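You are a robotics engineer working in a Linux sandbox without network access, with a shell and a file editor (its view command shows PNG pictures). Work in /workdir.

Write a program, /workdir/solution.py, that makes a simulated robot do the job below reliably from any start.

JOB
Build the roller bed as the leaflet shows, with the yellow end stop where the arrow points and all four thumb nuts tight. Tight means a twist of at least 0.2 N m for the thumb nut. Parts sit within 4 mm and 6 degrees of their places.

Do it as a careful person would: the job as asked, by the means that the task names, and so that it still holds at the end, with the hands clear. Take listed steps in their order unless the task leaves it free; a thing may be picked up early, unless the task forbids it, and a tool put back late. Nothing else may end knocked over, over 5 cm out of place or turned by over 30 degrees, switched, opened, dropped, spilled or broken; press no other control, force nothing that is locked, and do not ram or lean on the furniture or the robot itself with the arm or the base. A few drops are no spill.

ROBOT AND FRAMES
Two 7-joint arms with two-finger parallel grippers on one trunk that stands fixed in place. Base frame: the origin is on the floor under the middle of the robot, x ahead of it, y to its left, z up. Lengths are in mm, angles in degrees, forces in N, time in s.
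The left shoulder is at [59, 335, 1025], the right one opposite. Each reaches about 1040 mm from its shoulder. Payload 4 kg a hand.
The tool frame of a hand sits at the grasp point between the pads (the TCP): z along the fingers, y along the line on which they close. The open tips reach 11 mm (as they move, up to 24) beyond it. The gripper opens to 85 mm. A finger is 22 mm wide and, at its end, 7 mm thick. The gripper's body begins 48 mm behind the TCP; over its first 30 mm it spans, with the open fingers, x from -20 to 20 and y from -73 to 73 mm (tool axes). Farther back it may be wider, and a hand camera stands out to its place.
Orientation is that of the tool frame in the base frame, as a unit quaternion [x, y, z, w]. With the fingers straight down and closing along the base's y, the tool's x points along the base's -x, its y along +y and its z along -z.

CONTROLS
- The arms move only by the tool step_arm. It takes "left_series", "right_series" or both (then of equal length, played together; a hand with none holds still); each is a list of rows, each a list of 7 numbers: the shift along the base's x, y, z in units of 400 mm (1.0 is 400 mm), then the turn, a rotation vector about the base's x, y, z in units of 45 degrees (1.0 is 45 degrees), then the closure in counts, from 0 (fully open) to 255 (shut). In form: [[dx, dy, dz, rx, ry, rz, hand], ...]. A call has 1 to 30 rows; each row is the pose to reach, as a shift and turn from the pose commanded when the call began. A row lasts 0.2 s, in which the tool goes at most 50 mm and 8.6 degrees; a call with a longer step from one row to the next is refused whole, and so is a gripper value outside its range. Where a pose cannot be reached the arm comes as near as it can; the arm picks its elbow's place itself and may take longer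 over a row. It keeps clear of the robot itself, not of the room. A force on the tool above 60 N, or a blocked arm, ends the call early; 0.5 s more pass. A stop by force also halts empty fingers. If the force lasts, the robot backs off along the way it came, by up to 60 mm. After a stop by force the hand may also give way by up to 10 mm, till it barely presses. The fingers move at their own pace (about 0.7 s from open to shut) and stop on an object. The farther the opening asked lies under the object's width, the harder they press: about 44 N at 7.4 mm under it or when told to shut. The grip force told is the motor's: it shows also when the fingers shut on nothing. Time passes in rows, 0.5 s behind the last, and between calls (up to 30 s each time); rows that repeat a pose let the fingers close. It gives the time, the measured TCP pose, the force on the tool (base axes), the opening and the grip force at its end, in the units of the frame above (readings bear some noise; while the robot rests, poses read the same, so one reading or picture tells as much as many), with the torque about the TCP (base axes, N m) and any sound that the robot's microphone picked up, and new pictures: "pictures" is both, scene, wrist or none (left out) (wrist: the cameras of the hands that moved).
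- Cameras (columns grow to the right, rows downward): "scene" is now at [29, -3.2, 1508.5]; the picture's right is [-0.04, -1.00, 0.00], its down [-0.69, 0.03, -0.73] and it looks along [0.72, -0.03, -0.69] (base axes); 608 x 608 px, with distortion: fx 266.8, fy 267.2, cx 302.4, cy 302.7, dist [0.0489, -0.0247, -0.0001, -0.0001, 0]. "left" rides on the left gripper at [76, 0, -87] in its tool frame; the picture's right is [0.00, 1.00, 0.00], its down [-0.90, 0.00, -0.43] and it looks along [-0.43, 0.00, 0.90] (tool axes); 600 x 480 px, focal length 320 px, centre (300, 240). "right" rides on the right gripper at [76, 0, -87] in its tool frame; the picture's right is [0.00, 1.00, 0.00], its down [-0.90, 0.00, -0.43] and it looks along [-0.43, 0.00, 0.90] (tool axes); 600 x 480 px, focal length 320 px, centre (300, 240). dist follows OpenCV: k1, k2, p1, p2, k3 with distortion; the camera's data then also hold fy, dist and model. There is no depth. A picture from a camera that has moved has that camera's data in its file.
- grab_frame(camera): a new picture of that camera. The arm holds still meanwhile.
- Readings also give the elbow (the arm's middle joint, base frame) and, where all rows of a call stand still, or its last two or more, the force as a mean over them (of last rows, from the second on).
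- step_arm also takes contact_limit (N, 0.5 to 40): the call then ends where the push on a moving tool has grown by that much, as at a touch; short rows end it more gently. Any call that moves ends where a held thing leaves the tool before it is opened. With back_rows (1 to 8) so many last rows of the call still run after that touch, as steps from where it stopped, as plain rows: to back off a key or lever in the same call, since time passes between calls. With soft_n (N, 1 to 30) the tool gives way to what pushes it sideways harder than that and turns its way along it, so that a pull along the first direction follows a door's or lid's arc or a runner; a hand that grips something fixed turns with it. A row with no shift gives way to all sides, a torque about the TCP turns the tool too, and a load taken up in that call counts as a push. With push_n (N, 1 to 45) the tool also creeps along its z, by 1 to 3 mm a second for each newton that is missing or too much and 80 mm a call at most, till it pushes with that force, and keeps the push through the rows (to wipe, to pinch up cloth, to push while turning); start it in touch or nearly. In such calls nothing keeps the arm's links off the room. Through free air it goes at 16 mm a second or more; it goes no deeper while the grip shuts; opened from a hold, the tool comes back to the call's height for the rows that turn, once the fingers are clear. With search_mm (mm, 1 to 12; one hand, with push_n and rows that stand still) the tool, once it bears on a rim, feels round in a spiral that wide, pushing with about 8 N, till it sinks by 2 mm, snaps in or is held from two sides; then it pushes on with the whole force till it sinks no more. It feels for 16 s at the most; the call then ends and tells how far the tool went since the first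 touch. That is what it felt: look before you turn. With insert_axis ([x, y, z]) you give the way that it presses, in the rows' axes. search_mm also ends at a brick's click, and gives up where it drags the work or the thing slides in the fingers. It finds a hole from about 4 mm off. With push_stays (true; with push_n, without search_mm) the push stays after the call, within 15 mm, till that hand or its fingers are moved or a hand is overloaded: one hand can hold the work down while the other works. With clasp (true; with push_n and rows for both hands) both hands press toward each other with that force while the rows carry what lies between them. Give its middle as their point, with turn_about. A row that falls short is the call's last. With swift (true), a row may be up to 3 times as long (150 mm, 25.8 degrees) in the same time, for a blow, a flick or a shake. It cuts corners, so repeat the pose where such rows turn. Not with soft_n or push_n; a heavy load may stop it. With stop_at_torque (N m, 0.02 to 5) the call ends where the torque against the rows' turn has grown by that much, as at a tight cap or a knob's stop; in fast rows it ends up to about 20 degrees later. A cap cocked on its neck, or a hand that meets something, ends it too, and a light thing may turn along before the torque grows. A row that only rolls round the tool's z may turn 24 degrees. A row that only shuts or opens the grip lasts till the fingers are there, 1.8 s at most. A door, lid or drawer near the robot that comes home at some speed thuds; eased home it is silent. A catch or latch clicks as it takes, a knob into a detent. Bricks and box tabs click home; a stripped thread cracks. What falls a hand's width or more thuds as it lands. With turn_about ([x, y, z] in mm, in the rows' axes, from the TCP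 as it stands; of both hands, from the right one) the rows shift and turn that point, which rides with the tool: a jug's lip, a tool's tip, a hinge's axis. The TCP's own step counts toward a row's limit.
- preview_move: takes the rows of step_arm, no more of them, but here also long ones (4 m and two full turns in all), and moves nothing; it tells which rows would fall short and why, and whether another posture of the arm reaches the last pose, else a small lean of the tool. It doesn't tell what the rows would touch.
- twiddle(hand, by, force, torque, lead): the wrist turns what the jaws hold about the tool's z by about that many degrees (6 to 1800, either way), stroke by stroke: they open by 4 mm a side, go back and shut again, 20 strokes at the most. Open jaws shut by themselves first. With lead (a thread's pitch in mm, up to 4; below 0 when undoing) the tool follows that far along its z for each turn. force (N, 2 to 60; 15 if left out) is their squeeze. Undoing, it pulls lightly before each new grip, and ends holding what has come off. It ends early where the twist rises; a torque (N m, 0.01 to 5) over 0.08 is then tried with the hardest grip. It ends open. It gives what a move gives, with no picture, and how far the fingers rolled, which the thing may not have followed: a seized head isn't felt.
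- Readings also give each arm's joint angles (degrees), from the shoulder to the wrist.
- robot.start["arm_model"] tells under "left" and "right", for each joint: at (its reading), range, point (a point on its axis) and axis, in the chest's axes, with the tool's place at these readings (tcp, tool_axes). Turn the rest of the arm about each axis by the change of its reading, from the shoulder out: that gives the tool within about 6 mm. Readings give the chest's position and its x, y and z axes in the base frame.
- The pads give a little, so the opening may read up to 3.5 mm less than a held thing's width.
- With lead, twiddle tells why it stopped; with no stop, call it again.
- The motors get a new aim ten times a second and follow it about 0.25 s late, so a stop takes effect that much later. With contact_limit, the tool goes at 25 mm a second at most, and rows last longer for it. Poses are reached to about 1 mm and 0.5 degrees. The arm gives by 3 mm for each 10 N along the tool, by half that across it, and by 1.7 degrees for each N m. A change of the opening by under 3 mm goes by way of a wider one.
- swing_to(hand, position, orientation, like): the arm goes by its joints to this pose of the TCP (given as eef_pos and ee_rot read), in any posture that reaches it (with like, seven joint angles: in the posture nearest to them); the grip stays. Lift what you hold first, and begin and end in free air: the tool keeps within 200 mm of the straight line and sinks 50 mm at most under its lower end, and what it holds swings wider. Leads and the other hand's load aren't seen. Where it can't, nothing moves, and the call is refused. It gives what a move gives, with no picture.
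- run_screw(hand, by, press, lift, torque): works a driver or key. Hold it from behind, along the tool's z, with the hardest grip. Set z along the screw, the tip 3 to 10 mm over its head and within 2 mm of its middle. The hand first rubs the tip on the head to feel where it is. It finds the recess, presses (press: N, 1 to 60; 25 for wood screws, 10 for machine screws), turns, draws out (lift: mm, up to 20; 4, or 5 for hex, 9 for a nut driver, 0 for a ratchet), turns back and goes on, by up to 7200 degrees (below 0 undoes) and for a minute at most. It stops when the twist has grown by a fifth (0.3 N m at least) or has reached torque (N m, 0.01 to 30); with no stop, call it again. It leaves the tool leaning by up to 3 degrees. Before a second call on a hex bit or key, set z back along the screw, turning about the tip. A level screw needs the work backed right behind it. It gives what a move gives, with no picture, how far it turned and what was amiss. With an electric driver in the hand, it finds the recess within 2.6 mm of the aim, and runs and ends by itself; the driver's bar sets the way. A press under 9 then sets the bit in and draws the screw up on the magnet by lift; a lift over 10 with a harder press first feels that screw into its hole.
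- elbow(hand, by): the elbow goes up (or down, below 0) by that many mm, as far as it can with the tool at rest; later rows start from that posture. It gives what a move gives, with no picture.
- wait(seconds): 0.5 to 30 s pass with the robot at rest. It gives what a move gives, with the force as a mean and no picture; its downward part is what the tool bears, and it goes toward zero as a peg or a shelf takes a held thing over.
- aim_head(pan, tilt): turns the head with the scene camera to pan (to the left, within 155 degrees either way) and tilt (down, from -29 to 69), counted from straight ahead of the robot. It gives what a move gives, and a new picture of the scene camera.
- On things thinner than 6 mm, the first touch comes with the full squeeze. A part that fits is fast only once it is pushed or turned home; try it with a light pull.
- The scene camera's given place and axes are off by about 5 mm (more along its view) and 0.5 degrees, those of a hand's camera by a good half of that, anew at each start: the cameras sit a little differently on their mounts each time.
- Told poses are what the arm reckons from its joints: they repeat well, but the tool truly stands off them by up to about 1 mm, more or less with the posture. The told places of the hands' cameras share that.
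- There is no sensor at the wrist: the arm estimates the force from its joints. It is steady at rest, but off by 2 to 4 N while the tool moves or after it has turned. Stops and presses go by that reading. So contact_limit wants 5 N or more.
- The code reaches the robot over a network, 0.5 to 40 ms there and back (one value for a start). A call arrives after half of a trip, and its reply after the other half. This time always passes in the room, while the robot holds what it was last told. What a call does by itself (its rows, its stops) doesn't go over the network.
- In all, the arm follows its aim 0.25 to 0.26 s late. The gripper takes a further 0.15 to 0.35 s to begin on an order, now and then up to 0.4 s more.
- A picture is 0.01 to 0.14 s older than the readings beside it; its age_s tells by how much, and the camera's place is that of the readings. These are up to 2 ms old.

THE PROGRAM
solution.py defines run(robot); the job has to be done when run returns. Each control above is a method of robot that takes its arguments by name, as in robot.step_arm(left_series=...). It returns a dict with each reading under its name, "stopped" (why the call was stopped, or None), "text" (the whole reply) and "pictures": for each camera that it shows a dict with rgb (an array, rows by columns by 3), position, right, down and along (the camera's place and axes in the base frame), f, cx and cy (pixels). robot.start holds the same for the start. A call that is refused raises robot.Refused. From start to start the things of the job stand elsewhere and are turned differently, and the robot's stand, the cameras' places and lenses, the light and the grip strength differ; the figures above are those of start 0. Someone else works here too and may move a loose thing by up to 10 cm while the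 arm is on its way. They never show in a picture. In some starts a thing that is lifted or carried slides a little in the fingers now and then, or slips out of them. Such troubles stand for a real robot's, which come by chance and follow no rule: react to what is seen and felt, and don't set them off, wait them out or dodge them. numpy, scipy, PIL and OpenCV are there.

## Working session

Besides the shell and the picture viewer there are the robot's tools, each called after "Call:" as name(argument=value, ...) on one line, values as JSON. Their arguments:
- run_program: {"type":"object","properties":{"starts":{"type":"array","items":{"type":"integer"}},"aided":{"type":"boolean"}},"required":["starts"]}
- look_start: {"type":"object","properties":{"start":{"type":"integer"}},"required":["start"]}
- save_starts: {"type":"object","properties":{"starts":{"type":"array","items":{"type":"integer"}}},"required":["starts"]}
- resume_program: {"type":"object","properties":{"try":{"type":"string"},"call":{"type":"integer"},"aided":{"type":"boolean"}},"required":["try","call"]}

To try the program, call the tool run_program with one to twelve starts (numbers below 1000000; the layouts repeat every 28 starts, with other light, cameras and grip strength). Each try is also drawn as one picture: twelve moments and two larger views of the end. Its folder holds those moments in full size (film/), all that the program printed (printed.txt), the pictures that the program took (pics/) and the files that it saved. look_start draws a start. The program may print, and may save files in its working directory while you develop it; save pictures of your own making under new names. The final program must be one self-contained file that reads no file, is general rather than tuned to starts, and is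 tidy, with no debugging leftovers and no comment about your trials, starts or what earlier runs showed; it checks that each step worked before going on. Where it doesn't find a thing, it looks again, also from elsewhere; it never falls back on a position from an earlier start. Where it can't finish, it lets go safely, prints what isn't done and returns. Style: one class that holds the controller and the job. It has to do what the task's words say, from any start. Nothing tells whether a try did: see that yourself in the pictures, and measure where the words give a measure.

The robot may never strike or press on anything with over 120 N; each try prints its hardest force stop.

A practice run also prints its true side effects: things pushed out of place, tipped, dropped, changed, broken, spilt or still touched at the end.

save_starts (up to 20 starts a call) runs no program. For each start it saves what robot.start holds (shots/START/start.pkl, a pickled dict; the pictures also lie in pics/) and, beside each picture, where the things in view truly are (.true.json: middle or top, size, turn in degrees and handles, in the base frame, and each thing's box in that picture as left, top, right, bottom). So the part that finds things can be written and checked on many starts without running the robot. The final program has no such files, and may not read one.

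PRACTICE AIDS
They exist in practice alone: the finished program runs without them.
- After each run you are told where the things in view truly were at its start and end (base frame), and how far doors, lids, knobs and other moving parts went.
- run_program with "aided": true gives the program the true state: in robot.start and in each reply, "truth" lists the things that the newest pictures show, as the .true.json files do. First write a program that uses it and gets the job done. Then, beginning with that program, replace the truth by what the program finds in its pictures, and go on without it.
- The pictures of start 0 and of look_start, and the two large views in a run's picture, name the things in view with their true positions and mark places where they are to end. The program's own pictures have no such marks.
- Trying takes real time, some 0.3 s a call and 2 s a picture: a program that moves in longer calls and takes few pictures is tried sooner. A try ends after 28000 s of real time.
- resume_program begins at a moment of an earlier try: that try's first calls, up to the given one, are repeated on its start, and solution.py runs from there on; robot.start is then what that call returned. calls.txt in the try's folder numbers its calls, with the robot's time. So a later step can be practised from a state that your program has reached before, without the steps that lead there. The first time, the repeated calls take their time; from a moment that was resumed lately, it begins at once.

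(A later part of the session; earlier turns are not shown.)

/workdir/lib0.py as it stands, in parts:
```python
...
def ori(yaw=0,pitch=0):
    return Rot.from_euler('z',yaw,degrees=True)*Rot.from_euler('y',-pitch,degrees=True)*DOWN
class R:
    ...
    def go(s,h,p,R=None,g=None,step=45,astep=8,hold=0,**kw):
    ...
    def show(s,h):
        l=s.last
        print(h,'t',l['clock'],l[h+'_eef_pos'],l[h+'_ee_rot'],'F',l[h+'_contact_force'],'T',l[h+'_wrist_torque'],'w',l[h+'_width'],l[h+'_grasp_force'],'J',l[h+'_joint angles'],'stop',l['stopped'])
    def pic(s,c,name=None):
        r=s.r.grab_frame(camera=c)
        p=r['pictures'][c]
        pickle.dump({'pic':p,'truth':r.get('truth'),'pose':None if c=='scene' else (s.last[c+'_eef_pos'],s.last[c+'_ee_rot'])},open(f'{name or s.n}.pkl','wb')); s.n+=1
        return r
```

Call:
run_program(starts=[0], aided=true)

```text
start 0: the program ran to its end; ended at 15 s after 16 calls; force stops 0; side effects: none; picture: runs/004_start0/film.png
truly, at the start (base frame, mm): roller bed base middle [684.0, -26.0, 769.0], turned -91.0 degrees; notched rail middle [688.0, 181.0, 754.0], turned -2.0 degrees; keeper strip middle [682.0, 251.0, 751.0], turned -1.0 degrees; notched rail middle [701.0, -227.0, 754.0], turned -3.0 degrees; keeper strip middle [773.0, -280.0, 751.0], turned 1.0 degrees; roller middle [547.0, 381.0, 759.0], turned -91.0 degrees; roller middle [607.0, 381.0, 759.0], turned -91.0 degrees; roller middle [667.0, 380.0, 759.0], turned -91.0 degrees; roller middle [568.0, -440.0, 759.0], turned -74.0 degrees; roller middle [626.0, -423.0, 759.0], turned -74.0 degrees; roller middle [683.0, -407.0, 759.0], turned -74.0 degrees; end stop middle [546.0, 15.0, 756.0], turned -96.0 degrees; thumb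 nut middle [821.0, 299.0, 749.0], turned 4.0 degrees; thumb nut middle [750.0, 376.0, 749.0], turned 15.0 degrees; thumb nut middle [826.0, -367.0, 749.0], turned -19.0 degrees; thumb nut middle [769.0, -368.0, 749.0], turned 12.0 degrees
truly, at the end (base frame, mm): roller bed base middle [684.0, -26.0, 769.0], turned -91.0 degrees; notched rail middle [688.0, 181.0, 754.0], turned -2.0 degrees; keeper strip middle [682.0, 251.0, 751.0], turned -1.0 degrees; notched rail middle [701.0, -227.0, 754.0], turned -3.0 degrees; keeper strip middle [773.0, -280.0, 751.0], turned 1.0 degrees; roller middle [547.0, 381.0, 759.0], turned -91.0 degrees; roller middle [607.0, 381.0, 759.0], turned -91.0 degrees; roller middle [667.0, 380.0, 759.0], turned -91.0 degrees; roller middle [568.0, -440.0, 759.0], turned -74.0 degrees; roller middle [626.0, -423.0, 759.0], turned -74.0 degrees; roller middle [683.0, -407.0, 759.0], turned -74.0 degrees; end stop middle [546.0, 15.0, 756.0], turned -96.0 degrees; thumb nut middle [821.0, 299.0, 749.0], turned 4.0 degrees; thumb nut middle [750.0, 376.0, 749.0], turned 15.0 degrees; thumb nut middle [826.0, -367.0, 749.0], turned -19.0 degrees; thumb nut middle [769.0, -368.0, 749.0], turned 12.0 degrees
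 'thumb nut', 'centre': [826.0, -367.0, 749.0], 'size': [27.0, 27.0, 18.0], 'yaw': -19.0, 'tilt': 0, 'foot_top_z': [740.0, 758.0]}, {'name': 'thumb nut', 'centre': [769.0, -368.0, 749.0], 'size': [27.0, 27.0, 18.0], 'yaw': 12.0, 'tilt': 0, 'foot_top_z': [740.0, 758.0]}]
left t 1.4 [599.8, 150.4, 999.9] [0.001, 0.967, 0.0, 0.256] F [-1.2, 0.7, -0.3] T [0.04, -0.27, -0.33] w 85.3 0.0 J [4.1, 23.7, -29.2, 96.7, 39.5, 41.5, 126.2] stop None
dict_keys(['stopped', 'text', 'taken', 'truth', 'pictures']) taken
left t 3.1 [759.8, 79.8, 929.8] [-0.002, 0.923, -0.002, 0.384] F [-0.8, -1.3, 0.1] T [0.16, -0.02, 0.06] w 85.3 0.0 J [22.5, 43.5, -8.4, 82.7, 66.9, 26.4, 98.3] stop None
left t 5.0 [830.5, 149.3, 900.3] [0.001, 0.923, 0.0, 0.384] F [-1.6, -0.7, 0.3] T [0.11, -0.4, -0.09] w 85.3 0.0 J [11.8, 50.6, -12.1, 74.5, 64.8, 22.7, 110.0] stop None
left t 7.1 [830.1, 1.4, 899.9] [0.001, 0.924, 0.0, 0.382] F [-0.6, -2.9, -0.4] T [0.31, -0.03, 0.19] w 85.3 0.1 J [24.6, 58.9, -15.2, 56.2, 59.9, 37.8, 111.9] stop None
left t 9.6 [650.0, -1.2, 949.5] [0.001, 1.0, 0.003, 0.001] F [0.0, 0.2, 1.1] T [0.06, 0.08, -0.11] w 85.3 0.0 J [23.1, 62.5, -34.8, 25.2, 30.9, 96.3, 143.0] stop None
left t 11.2 [649.3, 210.1, 900.6] [0.001, 1.0, -0.003, -0.001] F [-0.5, -0.9, 0.8] T [0.29, -0.03, -0.16] w 85.3 0.1 J [-4.8, 51.7, -37.4, 62.0, 29.2, 74.9, 151.3] stop None
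left t 13.3 [601.0, 380.2, 880.5] [-0.001, 1.0, 0.002, -0.002] F [-0.2, -0.1, 0.8] T [0.12, -0.06, -0.23] w 85.3 0.1 J [-26.3, 46.7, -39.8, 78.6, 30.9, 65.9, 162.6] stop None
left t 14.8 [749.5, 329.5, 829.4] [-0.001, 1.0, 0.001, -0.002] F [-1.4, 1.1, 1.8] T [-0.24, -0.29, -0.04] w 85.3 0.1 J [-8.6, 68.8, -35.4, 35.2, 33.2, 82.0, 168.7] stop None
clock: 14.8
left_eef_pos: [749.5, 329.5, 829.4]
left_ee_rot: [-0.001, 1.0, 0.001, -0.002]
left_contact_force: [-1.4, 1.1, 1.8]
left_wrist_torque: [-0.24, -0.29, -0.04]
left_width: 85.3
left_grasp_force: 0.1
left_joint angles: [-8.6, 68.8, -35.4, 35.2, 33.2, 82.0, 168.7]
left_elbow: [445.9, 395.0, 1180.1]
right_eef_pos: [291.3, -589.5, 1085.9]
right_ee_rot: [0.0, 1.0, 0.0, 0.0]
right_contact_force: [-0.1, -0.3, 0.2]
right_wrist_torque: [0.01, 0.03, -0.02]
right_width: 85.3
right_grasp_force: 0.0
right_joint angles: [-49.4, 5.1, -1.0, 93.8, 0.1, 81.1, -131.6]
right_elbow: [80.0, -362.0, 1444.0]
left joints allow a turn about the tool's z of: [10.0, -360.0]
chest position: [0.1, -0.0, 1024.8]
chest axes: [[1.0, 0.0, 0.0], [0.0, 1.0, 0.0], [0.0, 0.0, 1.0]]
head pan, tilt: [-2.1, 43.5]
```

```bash
cd /workdir; ls -R runs/004_start0; cat runs/004_start0/calls.txt; cd runs/004_start0; python3 -c "
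import cv2,numpy as np,glob
f=sorted(glob.glob('pics/*left.png'));print(f)
im=[cv2.imread(x) for x in f][-8:]
cv2.imwrite('/workdir/pics/a.png',np.vstack([np.hstack(im[0:2]),np.hstack(im[2:4])]))
cv2.imwrite('/workdir/pics/b.png',np.vstack([np.hstack(im[4:6]),np.hstack(im[6:8])]))
"
```

```text
runs/004_start0:
0.pkl
1.pkl
2.pkl
3.pkl
4.pkl
5.pkl
6.pkl
7.pkl
calls.txt
film
film.png
pics
printed.txt
solution.py

runs/004_start0/film:
00_0s.png
01_0s.png
02_7s.png
03_7s.png
04_7s.png
05_7s.png
06_13s.png
07_13s.png
08_13s.png
09_13s.png
10_15s.png
11_15s.png

runs/004_start0/pics:
000_left.json
000_left.png
000_right.json
000_right.png
000_scene.json
000_scene.png
002_left.json
002_left.png
004_left.json
004_left.png
006_left.json
006_left.png
009_left.json
009_left.png
011_left.json
011_left.png
013_left.json
013_left.png
016_left.json
016_left.png
018_left.json
018_left.png
1 1.4 s step_arm
2 1.4 s grab_frame
3 3.1 s step_arm
4 3.1 s grab_frame
5 5.0 s step_arm
6 5.0 s grab_frame
7 7.1 s step_arm
8 7.1 s grab_frame
9 9.6 s step_arm
10 9.6 s grab_frame
11 11.2 s step_arm
12 11.2 s grab_frame
13 13.3 s step_arm
14 13.3 s grab_frame
15 14.8 s step_arm
16 14.8 s grab_frame
['pics/000_left.png', 'pics/002_left.png', 'pics/004_left.png', 'pics/006_left.png', 'pics/009_left.png', 'pics/011_left.png', 'pics/013_left.png', 'pics/016_left.png', 'pics/018_left.png']
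```

View /workdir/pics/a.png

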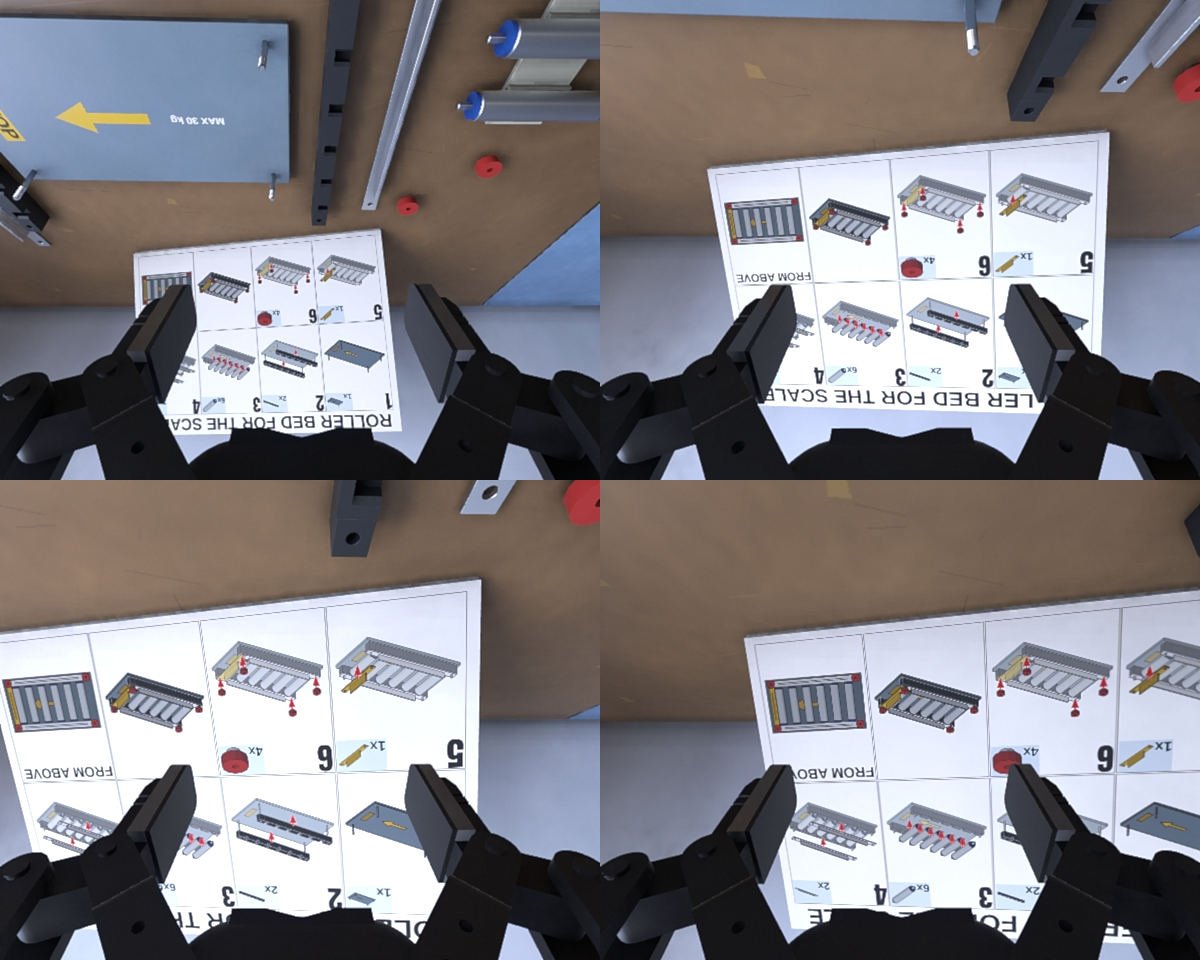

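View /workdir/pics/b.png

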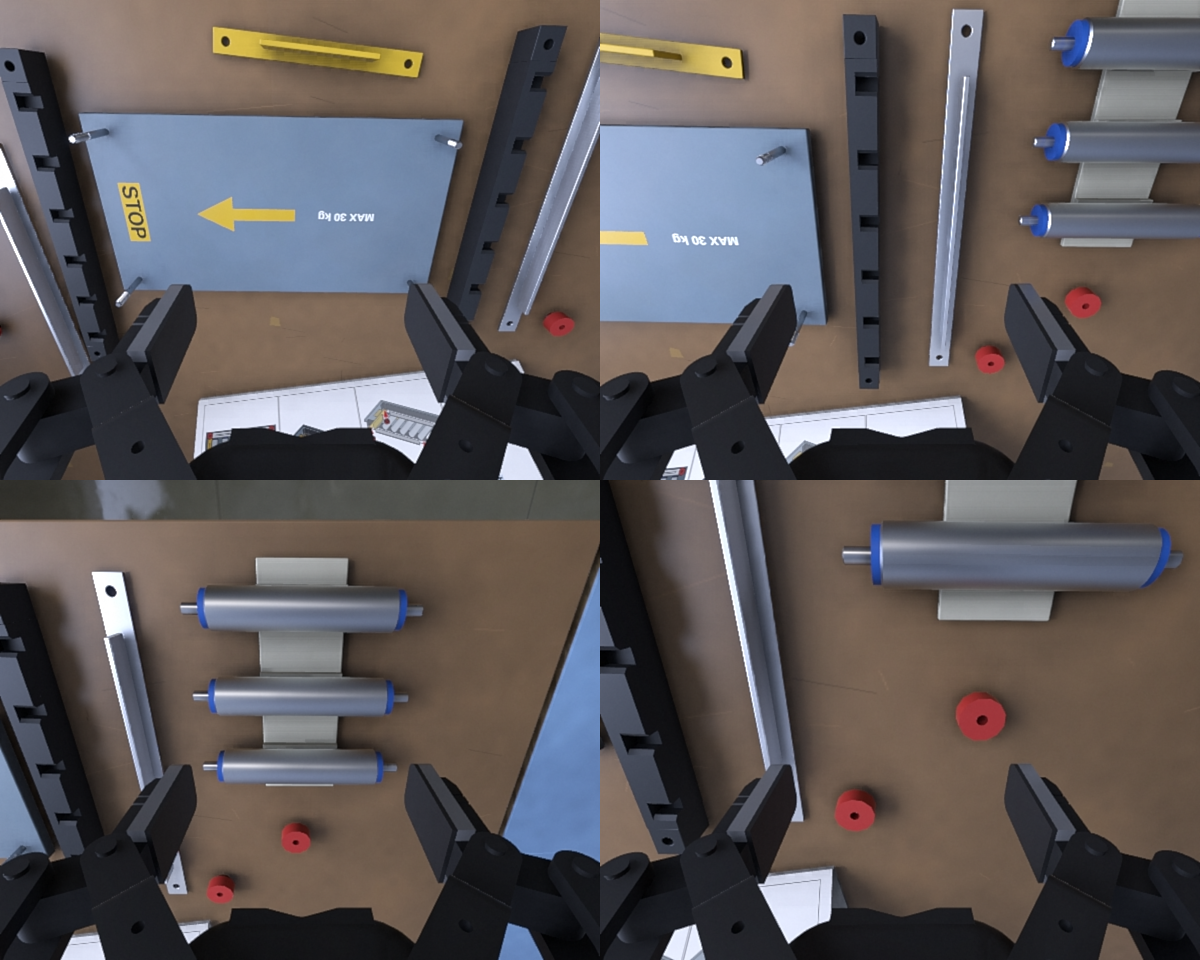

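View /workdir/runs/004_start0/film.png

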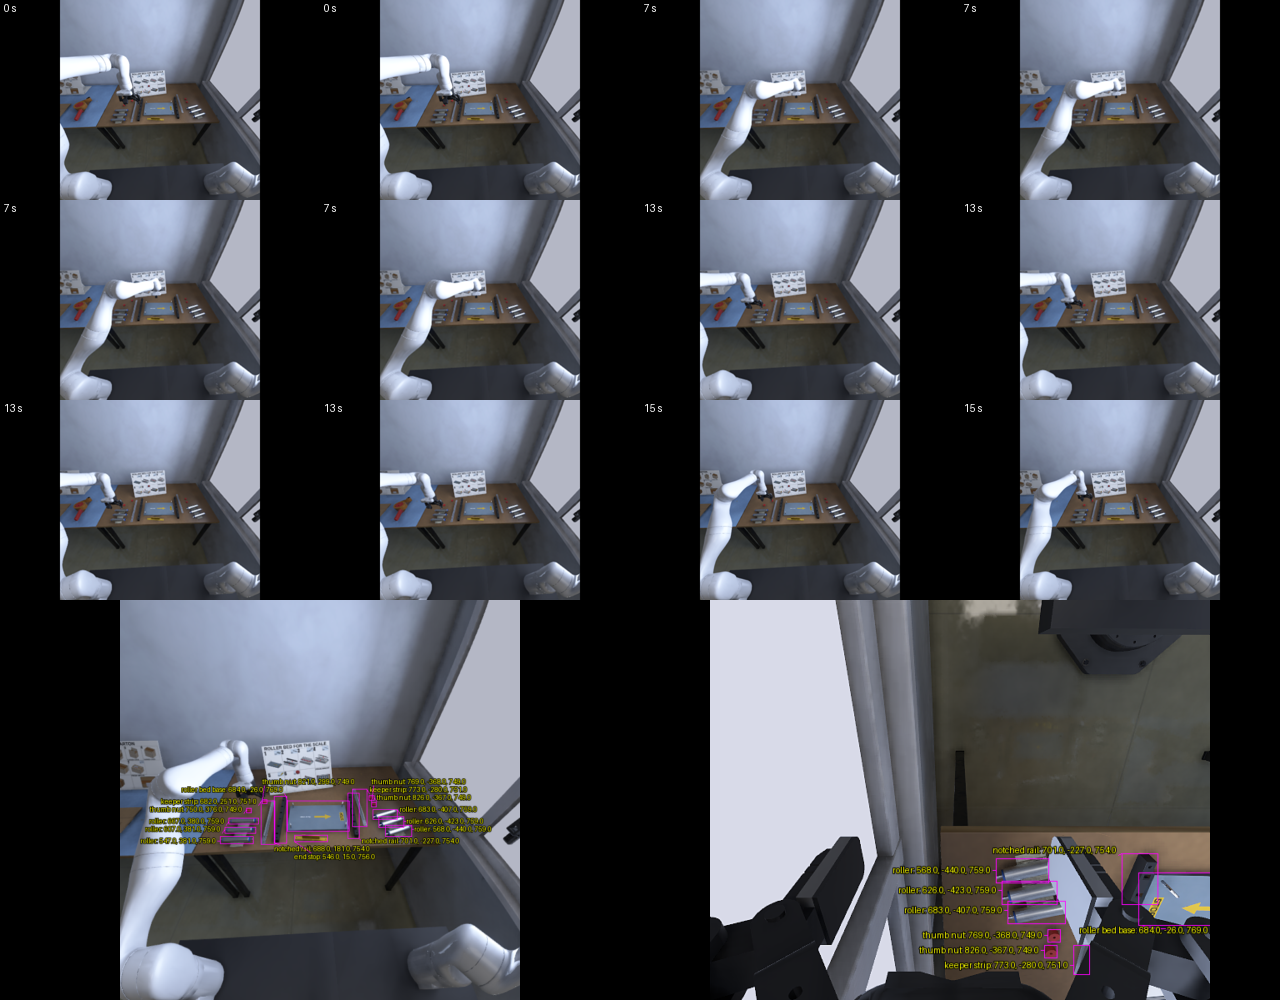

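```bash
cd /workdir/runs/004_start0; python3 -c "
import cv2,numpy as np,glob,pickle
a=cv2.imread('pics/006_left.png')[::-1,::-1]
b=cv2.imread('pics/009_left.png')[::-1,::-1]
cv2.imwrite('/workdir/pics/a.png',cv2.resize(a[40:360,110:600],None,fx=3.5,fy=3.5,interpolation=cv2.INTER_CUBIC))
def ray(p,u,v):
    return p['position'],p['along']+p['right']*(u-p['cx'])/p['f']+p['down']*(v-p['cy'])/p['f']
P=[pickle.load(open(f'{i}.pkl','rb'))['pic'] for i in range(8)]
def hit(p,u,v,z):
    o,d=ray(p,u,v);return o+d*(z-o[2])/d[2]
print(hit(P[1],108,169,740),hit(P[1],509,131,740))
def tri(*obs):
    A=np.zeros((3,3));b=np.zeros(3)
    for i,u,v in obs:
        o,d=ray(P[i],u,v);d/=np.linalg.norm(d);M=np.eye(3)-np.outer(d,d);A+=M;b+=M@o
    return np.linalg.solve(A,b)
print(tri((0,380,229),(1,509,131),(2,481,99)))
print(tri((1,312,267),(2,235,280),(3,405,280),(0,265,318)))
print(tri((1,502,410),(0,401,431)))
print(pickle.load(open('4.pkl','rb'))['truth'])
"
```

```text
[ 962.20276482 -139.10725481  740.        ] [893.05087885 275.51106716 740.        ]
[893.81977579 276.49021651 738.12517029]
[987.85864902  92.88613554 846.67357193]
[1035.37961073  299.65647795  997.5186626 ]
[{'name': 'roller bed base', 'centre': [684.0, -26.0, 769.0], 'size': [330.0, 180.0, 57.0], 'yaw': -91.0, 'tilt': 0, 'foot_top_z': [740.0, 797.0]}, {'name': 'notched rail', 'centre': [688.0, 181.0, 754.0], 'size': [314.0, 20.0, 28.0], 'yaw': -2.0, 'tilt': 0, 'foot_top_z': [740.0, 768.0]}, {'name': 'keeper strip', 'centre': [682.0, 251.0, 751.0], 'size': [314.0, 20.0, 22.0], 'yaw': -1.0, 'tilt': 0, 'foot_top_z': [740.0, 762.0]}, {'name': 'notched rail', 'centre': [701.0, -227.0, 754.0], 'size': [314.0, 20.0, 28.0], 'yaw': -3.0, 'tilt': 0, 'foot_top_z': [740.0, 768.0]}, {'name': 'keeper strip', 'centre': [773.0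, -280.0, 751.0], 'size': [314.0, 20.0, 22.0], 'yaw': 1.0, 'tilt': 0, 'foot_top_z': [740.0, 762.0]}, {'name': 'roller', 'centre': [547.0, 381.0, 759.0], 'size': [154.0, 27.0, 27.0], 'yaw': -91.0, 'tilt': 0, 'foot_top_z': [745.0, 772.0]}, {'name': 'roller', 'centre': [607.0, 381.0, 759.0], 'size': [154.0, 27.0, 27.0], 'yaw': -91.0, 'tilt': 0, 'foot_top_z': [745.0, 772.0]}, {'name': 'roller', 'centre': [667.0, 380.0, 759.0], 'size': [154.0, 27.0, 27.0], 'yaw': -91.0, 'tilt': 0, 'foot_top_z': [745.0, 772.0]}, {'name': 'roller', 'centre': [568.0, -440.0, 759.0], 'size': [154.0, 27.0, 27.0], 'yaw': -74.0, 'tilt': 0, 'foot_top_z': [745.0, 772.0]}, {'name': 'roller', 'centre': [626.0, -423.0, 759.0], 'size': [154.0, 27.0, 27.0], 'yaw': -74.0, 'tilt': 0, 'foot_top_z': [745.0, 772.0]}, {'name': 'roller', 'centre': [683.0, -407.0, 759.0], 'size': [154.0, 27.0, 27.0], 'yaw': -74.0, 'tilt': 0, 'foot_top_z': [745.0, 772.0]}, {'name': 'end stop', 'centre': [546.0, 15.0, 756.0], 'size': [170.0, 18.0, 32.0], 'yaw': -96.0, 'tilt': 0, 'foot_top_z': [740.0, 772.0]}, {'name': 'thumb nut', 'centre': [821.0, 299.0, 749.0], 'size': [27.0, 27.0, 18.0], 'yaw': 4.0, 'tilt': 0, 'foot_top_z': [740.0, 758.0]}, {'name': 'thumb nut', 'centre': [750.0, 376.0, 749.0], 'size': [27.0, 27.0, 18.0], 'yaw': 15.0, 'tilt': 0, 'foot_top_z': [740.0, 758.0]}, {'name': 'thumb nut', 'centre': [826.0, -367.0, 749.0], 'size': [27.0, 27.0, 18.0], 'yaw': -19.0, 'tilt': 0, 'foot_top_z': [740.0, 758.0]}, {'name': 'thumb nut', 'centre': [769.0, -368.0, 749.0], 'size': [27.0, 27.0, 18.0], 'yaw': 12.0, 'tilt': 0, 'foot_top_z': [740.0, 758.0]}]
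```

View /workdir/pics/a.png

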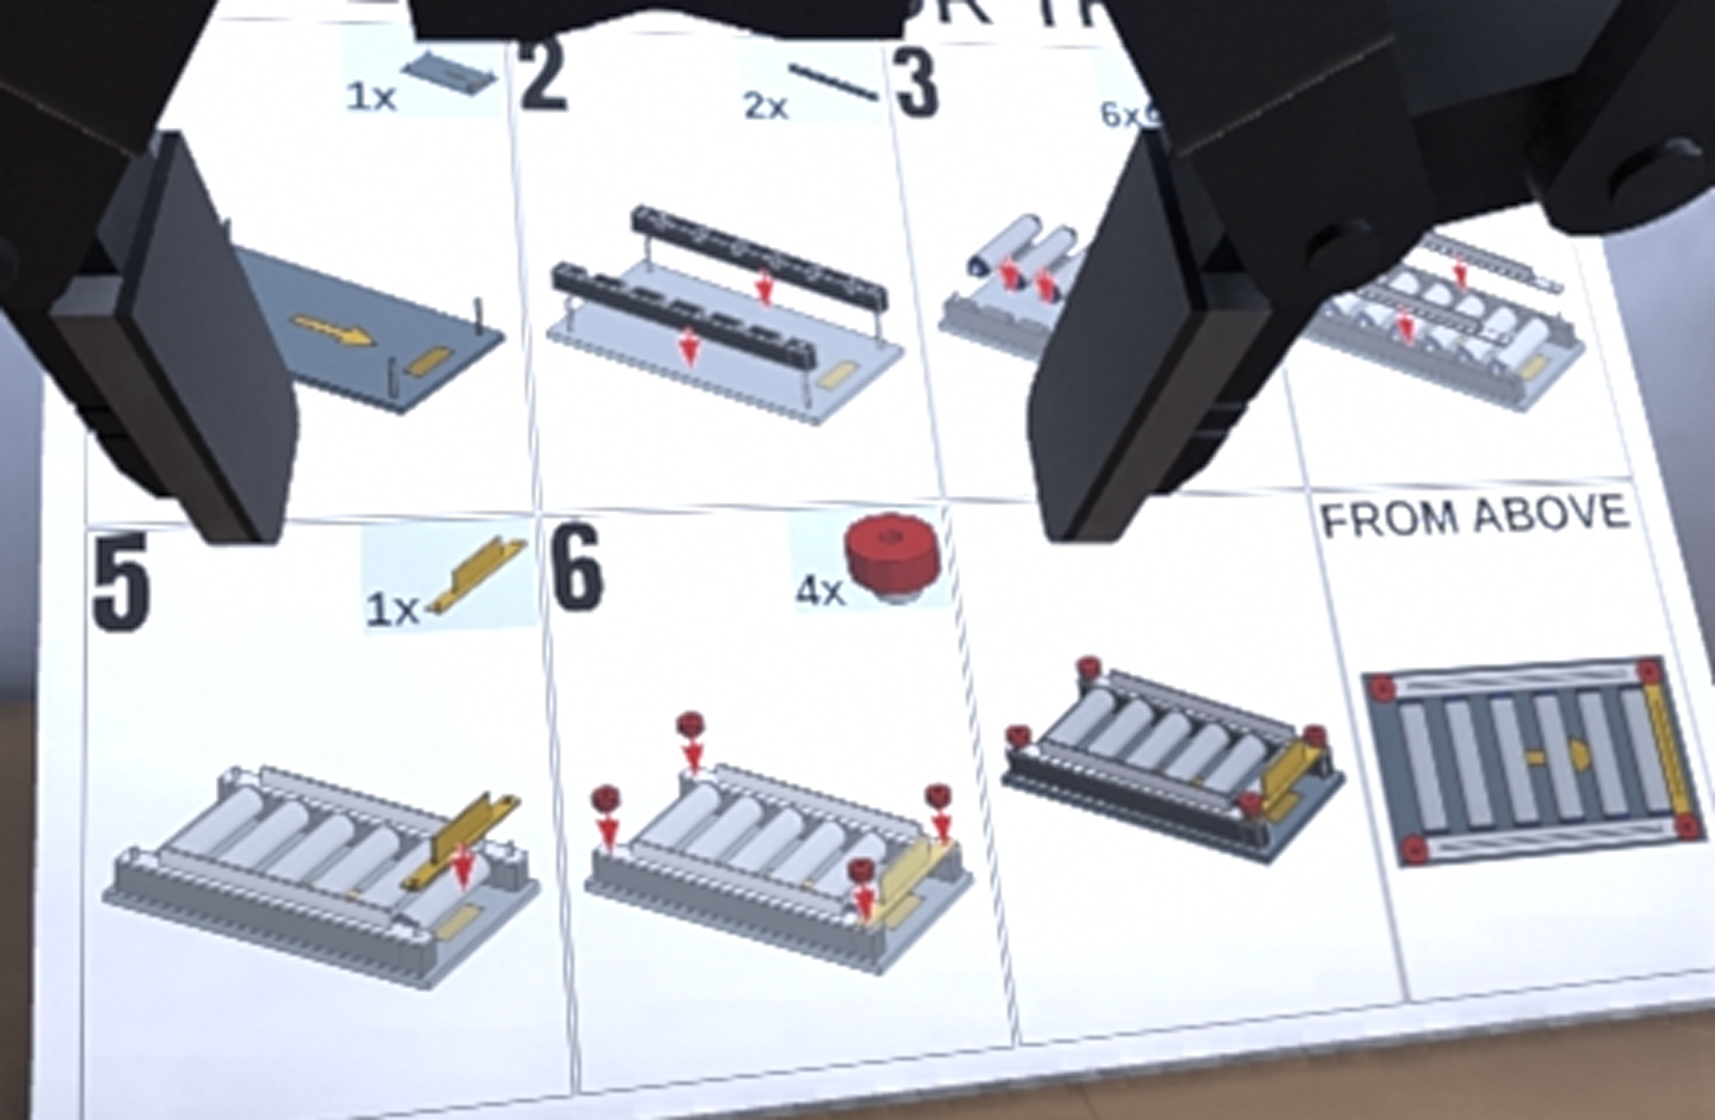

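```bash
cd /workdir; cat lib0.py > solution.py; cat >> solution.py <<'E'
def look(r,h,cam,target,yaw,name):
    """put the camera at cam, looking at about target, yaw of tool"""
    d=np.array(target,float)-cam
    u=np.array([np.cos(np.radians(yaw)),np.sin(np.radians(yaw)),0])
    pitch=np.degrees(np.arctan2(d@u,-d[2]))-25.5
    R=ori(yaw,pitch)
    p=np.array(cam,float)-R.apply([76,0,-87])
    r.go(h,p,R,hold=1); r.pic(h,name)
def run(robot):
    r=R(robot)
    r.last=robot.swing_to(hand='left',position=[560,250,950],orientation=list(ori(180).as_quat()),like=[5,40,0,70,0,70,0]); r.show('left')
    r.last=robot.swing_to(hand='right',position=[560,-250,950],orientation=list(ori(180).as_quat()),like=[5,40,0,70,0,70,0]); r.show('right')
    r.pic('left','l0'); r.pic('right','r0')
    look(r,'left',[570,181,920],[570,181,760],180,'rail_a')
    look(r,'left',[690,200,920],[690,200,760],180,'rail_b')
    look(r,'left',[830,200,920],[830,200,760],180,'rail_c')
    look(r,'left',[600,290,910],[600,190,760],270,'rail_d')
    look(r,'left',[600,120,930],[600,210,760],90,'rail_e')
    look(r,'left',[610,380,920],[610,380,760],180,'roll_a')
    look(r,'left',[700,380,860],[830,380,790],180,'nut_a')
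    look(r,'left',[620,100,945],[620,100,760],180,'stud_a')
    look(r,'left',[560,15,925],[560,15,760],180,'stop_a')
    look(r,'left',[480,120,880],[620,120,800],180,'stud_b')
    r.go('left',[500,330,1000],ori(180))
    look(r,'right',[570,-227,920],[570,-227,760],180,'rrail_a')
    look(r,'right',[700,-250,920],[700,-250,760],180,'rrail_b')
    look(r,'right',[700,-26,1020],[700,-26,760],180,'base_a')
    r.go('right',[500,-330,1000],ori(180))
    r.go('left',[700,200,950],ori(180,-40))
    for i,y in enumerate([210,110,10,-60]):
        x=(y-93)*-0.166
        look(r,'left',[870+x,y-20,985],[1010+x,y,900],180,f'leaf{i}')
    look(r,'left',[850,-60,900],[980,-45,800],180,f'leaf4')
    look(r,'left',[820,170,900],[950,190,800],180,f'leaf5')
    r.go('left',[700,200,950],ori(180,-40))
E
sed -i 's/look(r,.left.,\[870+x,y-20,985\],\[1010+x,y,900\],180/look(r,"left",[840+x,y-20,1030],[1010+x,y,880],180/; s/look(r,.left.,\[850,-60,900\],\[980,-45,800\]/look(r,"left",[840,-60,950],[980,-45,800]/; s/look(r,.left.,\[820,170,900\],\[950,190,800\]/look(r,"left",[800,170,950],[950,190,800]/; s/\[700,380,860\],\[830,380,790\]/[640,340,900],[780,340,770]/; s/\[480,120,880\],\[620,120,800\]/[480,120,900],[620,120,790]/' solution.py
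```

```text
(no output)
```

Call:
run_program(starts=[0], aided=true)

```text
start 0: the program ran to its end; ended at 47 s after 46 calls; force stops 0; side effects: none; picture: runs/005_start0/film.png
truly, at the start (base frame, mm): roller bed base middle [684.0, -26.0, 769.0], turned -91.0 degrees; notched rail middle [688.0, 181.0, 754.0], turned -2.0 degrees; keeper strip middle [682.0, 251.0, 751.0], turned -1.0 degrees; notched rail middle [701.0, -227.0, 754.0], turned -3.0 degrees; keeper strip middle [773.0, -280.0, 751.0], turned 1.0 degrees; roller middle [547.0, 381.0, 759.0], turned -91.0 degrees; roller middle [607.0, 381.0, 759.0], turned -91.0 degrees; roller middle [667.0, 380.0, 759.0], turned -91.0 degrees; roller middle [568.0, -440.0, 759.0], turned -74.0 degrees; roller middle [626.0, -423.0, 759.0], turned -74.0 degrees; roller middle [683.0, -407.0, 759.0], turned -74.0 degrees; end stop middle [546.0, 15.0, 756.0], turned -96.0 degrees; thumb nut middle [821.0, 299.0, 749.0], turned 4.0 degrees; thumb nut middle [750.0, 376.0, 749.0], turned 15.0 degrees; thumb nut middle [826.0, -367.0, 749.0], turned -19.0 degrees; thumb nut middle [769.0, -368.0, 749.0], turned 12.0 degrees
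truly, at the end (base frame, mm): roller bed base middle [684.0, -26.0, 769.0], turned -91.0 degrees; notched rail middle [688.0, 181.0, 754.0], turned -2.0 degrees; keeper strip middle [682.0, 251.0, 751.0], turned -1.0 degrees; notched rail middle [701.0, -227.0, 754.0], turned -3.0 degrees; keeper strip middle [773.0, -280.0, 751.0], turned 1.0 degrees; roller middle [547.0, 381.0, 759.0], turned -91.0 degrees; roller middle [607.0, 381.0, 759.0], turned -91.0 degrees; roller middle [667.0, 380.0, 759.0], turned -91.0 degrees; roller middle [568.0, -440.0, 759.0], turned -74.0 degrees; roller middle [626.0, -423.0, 759.0], turned -74.0 degrees; roller middle [683.0, -407.0, 759.0], turned -74.0 degrees; end stop middle [546.0, 15.0, 756.0], turned -96.0 degrees; thumb nut middle [821.0, 299.0, 749.0], turned 4.0 degrees; thumb nut middle [750.0, 376.0, 749.0], turned 15.0 degrees; thumb nut middle [826.0, -367.0, 749.0], turned -19.0 degrees; thumb nut middle [769.0, -368.0, 749.0], turned 12.0 degrees
-87.7, 104.1, -175.5] stop None
left t 31.6 [597.9, 198.8, 841.3] [-0.283, 0.958, -0.019, 0.038] F [-0.4, -0.3, -0.4] T [0.26, -0.04, 0.07] w 85.3 0.0 J [50.7, 84.0, 107.1, 87.9, -88.1, 103.9, -175.0] stop None
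left t 32.4 [598.0, 198.9, 841.4] [-0.282, 0.958, -0.018, 0.039] F [-0.4, -0.4, -0.5] T [0.28, -0.05, 0.08] w 85.3 0.0 J [50.7, 84.0, 107.1, 87.8, -88.1, 103.9, -175.0] stop None
right t 34.4 [538.8, -227.3, 808.8] [0.975, 0.001, 0.222, -0.003] F [-2.6, -0.8, -3.3] T [0.37, -0.6, 0.02] w 85.3 0.1 J [25.5, 33.7, 12.6, 123.0, 15.6, -0.9, -32.0] stop None
right t 35.7 [669.0, -250.2, 809.4] [0.975, 0.001, 0.221, 0.001] F [-1.8, -1.2, -2.2] T [0.35, -0.45, 0.06] w 85.3 0.1 J [9.4, 42.8, 0.0, 98.4, 17.0, 14.3, -24.9] stop None
right t 37.6 [668.8, -25.5, 908.3] [0.975, 0.001, 0.221, 0.001] F [-1.9, -0.4, -2.5] T [0.28, -0.45, 0.01] w 85.3 0.1 J [35.3, 42.8, 5.0, 74.8, 15.1, 41.6, -41.7] stop None
right t 40.7 [500.8, -329.9, 999.4] [1.0, -0.002, 0.001, 0.001] F [-1.7, -2.6, -2.0] T [0.62, -0.28, -0.01] w 85.3 0.1 J [-1.7, 20.4, -2.2, 90.2, 1.0, 69.3, -1.0] stop None
left t 41.5 [598.0, 199.0, 841.3] [-0.282, 0.958, -0.018, 0.039] F [0.1, -0.8, -0.3] T [0.29, 0.14, 0.08] w 85.3 0.1 J [50.7, 84.0, 107.0, 87.8, -88.1, 103.8, -175.0] stop None
left t 42.2 [598.0, 199.0, 841.3] [-0.282, 0.958, -0.018, 0.039] F [0.1, -0.8, -0.4] T [0.27, 0.12, 0.07] w 85.3 0.1 J [50.7, 84.0, 107.0, 87.8, -88.1, 103.8, -175.0] stop None
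left t 42.9 [598.0, 199.0, 841.3] [-0.282, 0.958, -0.018, 0.039] F [0.0, -0.8, -0.3] T [0.25, 0.1, 0.06] w 85.3 0.0 J [50.7, 84.0, 107.0, 87.8, -88.1, 103.8, -175.0] stop None
left t 43.7 [598.0, 199.0, 841.3] [-0.282, 0.958, -0.018, 0.039] F [0.0, -0.7, -0.2] T [0.25, 0.07, 0.08] w 85.3 0.0 J [50.7, 84.0, 107.0, 87.8, -88.1, 103.8, -175.0] stop None
left t 44.4 [598.0, 199.0, 841.3] [-0.282, 0.958, -0.018, 0.039] F [0.1, -0.6, -0.2] T [0.26, 0.12, 0.09] w 85.3 0.1 J [50.7, 84.0, 107.0, 87.8, -88.1, 103.8, -175.0] stop None
left t 45.2 [598.0, 199.0, 841.3] [-0.282, 0.958, -0.018, 0.039] F [0.1, -0.6, -0.2] T [0.23, 0.13, 0.06] w 85.3 0.1 J [50.7, 84.0, 107.0, 87.8, -88.1, 103.8, -175.0] stop None
left t 45.9 [598.0, 199.0, 841.3] [-0.282, 0.958, -0.018, 0.039] F [0.0, -0.3, -0.4] T [0.19, 0.07, 0.04] w 85.3 0.0 J [50.7, 84.0, 107.0, 87.8, -88.1, 103.8, -175.0] stop None
left t 46.7 [598.0, 199.0, 841.3] [-0.282, 0.958, -0.018, 0.039] F [0.0, -0.4, -0.3] T [0.24, 0.08, 0.05] w 85.3 0.0 J [50.7, 84.0, 107.0, 87.8, -88.1, 103.8, -175.0] stop None
```

```bash
cd /workdir/runs/005_start0; head -16 printed.txt | cut -c1-260; cat > /workdir/mont.py <<'E'
import sys,pickle,cv2,numpy as np
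def load(f):
    return pickle.load(open(f,'rb'))['pic']['rgb'][:,:,::-1].copy() if f.endswith('pkl') else cv2.imread(f)
out,cols=sys.argv[1],int(sys.argv[2]); ims=[]
for f in sys.argv[3:]:
    im=cv2.resize(load(f),(600,480)); cv2.putText(im,f[-24:],(4,470),0,.5,(0,255,0)); ims.append(im)
while len(ims)%cols: ims.append(ims[0]*0)
cv2.imwrite(out,np.vstack([np.hstack(ims[i:i+cols]) for i in range(0,len(ims),cols)]))
E
python3 /workdir/mont.py /workdir/pics/a.png 3 l0.pkl r0.pkl rail_a.pkl rail_b.pkl rail_c.pkl rail_d.pkl rrail_a.pkl rrail_b.pkl base_a.pkl
```

```text
left t 8.8 [560.0, 249.7, 950.0] [1.0, 0.001, -0.001, 0.001] F [-3.7, 0.1, 3.2] T [-0.22, -0.91, -0.55] w 85.3 0.0 J [6.2, 31.5, -4.4, 82.0, 2.4, 66.7, -11.0] stop None
right t 15.5 [560.5, -249.7, 949.7] [1.0, 0.001, -0.001, 0.001] F [-0.8, -3.3, -1.9] T [0.72, -0.21, 0.14] w 85.3 0.1 J [4.5, 31.7, -7.4, 81.8, 4.3, 66.9, -12.4] stop None
left t 17.4 [538.9, 181.1, 809.7] [0.976, 0.0, 0.22, 0.0] F [-2.3, 0.9, 2.3] T [-0.47, -0.82, -0.33] w 85.3 0.0 J [34.3, 34.9, 15.6, 119.8, 18.7, 2.9, -41.8] stop None
left t 18.8 [658.8, 200.6, 808.2] [0.975, -0.001, 0.221, -0.001] F [-2.4, 0.1, 2.7] T [-0.3, -0.72, -0.42] w 85.3 0.1 J [17.2, 42.9, 2.7, 98.3, 19.2, 15.1, -33.0] stop None
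left t 20.3 [799.3, 199.6, 808.0] [0.975, -0.001, 0.221, -0.001] F [-2.9, 0.7, 2.2] T [-0.49, -0.86, -0.65] w 85.3 0.0 J [9.9, 57.3, -4.8, 64.7, 16.4, 34.1, -23.1] stop None
left t 23.5 [599.9, 202.6, 835.7] [0.703, 0.708, -0.048, 0.05] F [-1.6, 0.7, 3.2] T [-0.3, -0.63, -0.26] w 85.3 0.1 J [12.6, 43.9, 6.6, 82.4, -15.5, 53.6, -89.0] stop None
left t 27.9 [599.1, 198.5, 842.0] [-0.277, 0.96, -0.008, 0.037] F [0.9, 0.3, -0.2] T [0.14, 0.18, 0.09] w 85.3 0.0 J [51.2, 82.5, 105.0, 86.6, -85.6, 101.7, -175.5] stop None
left t 28.6 [598.1, 198.7, 841.3] [-0.278, 0.96, -0.008, 0.037] F [1.1, 0.5, 0.2] T [0.19, 0.23, 0.1] w 85.3 0.1 J [51.3, 82.5, 104.9, 86.9, -85.6, 101.6, -175.3] stop None
left t 29.4 [598.2, 199.0, 841.3] [-0.282, 0.959, -0.012, 0.036] F [-0.4, 0.4, -0.4] T [0.17, -0.02, 0.05] w 85.3 0.1 J [50.6, 84.2, 107.3, 87.0, -87.7, 104.1, -175.5] stop None
left t 30.1 [598.0, 198.9, 841.2] [-0.282, 0.959, -0.012, 0.035] F [-0.3, 0.5, -0.3] T [0.14, -0.01, 0.06] w 85.3 0.1 J [50.6, 84.1, 107.2, 87.0, -87.7, 104.1, -175.5] stop None
left t 30.9 [598.1, 198.8, 841.3] [-0.282, 0.959, -0.012, 0.035] F [-0.3, 0.4, -0.2] T [0.14, -0.05, 0.09] w 85.3 0.0 J [50.6, 84.1, 107.2, 87.0, -87.7, 104.1, -175.5] stop None
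left t 31.6 [597.9, 198.8, 841.3] [-0.283, 0.958, -0.019, 0.038] F [-0.4, -0.3, -0.4] T [0.26, -0.04, 0.07] w 85.3 0.0 J [50.7, 84.0, 107.1, 87.9, -88.1, 103.9, -175.0] stop None
left t 32.4 [598.0, 198.9, 841.4] [-0.282, 0.958, -0.018, 0.039] F [-0.4, -0.4, -0.5] T [0.28, -0.05, 0.08] w 85.3 0.0 J [50.7, 84.0, 107.1, 87.8, -88.1, 103.9, -175.0] stop None
right t 34.4 [538.8, -227.3, 808.8] [0.975, 0.001, 0.222, -0.003] F [-2.6, -0.8, -3.3] T [0.37, -0.6, 0.02] w 85.3 0.1 J [25.5, 33.7, 12.6, 123.0, 15.6, -0.9, -32.0] stop None
right t 35.7 [669.0, -250.2, 809.4] [0.975, 0.001, 0.221, 0.001] F [-1.8, -1.2, -2.2] T [0.35, -0.45, 0.06] w 85.3 0.1 J [9.4, 42.8, 0.0, 98.4, 17.0, 14.3, -24.9] stop None
right t 37.6 [668.8, -25.5, 908.3] [0.975, 0.001, 0.221, 0.001] F [-1.9, -0.4, -2.5] T [0.28, -0.45, 0.01] w 85.3 0.1 J [35.3, 42.8, 5.0, 74.8, 15.1, 41.6, -41.7] stop None
```

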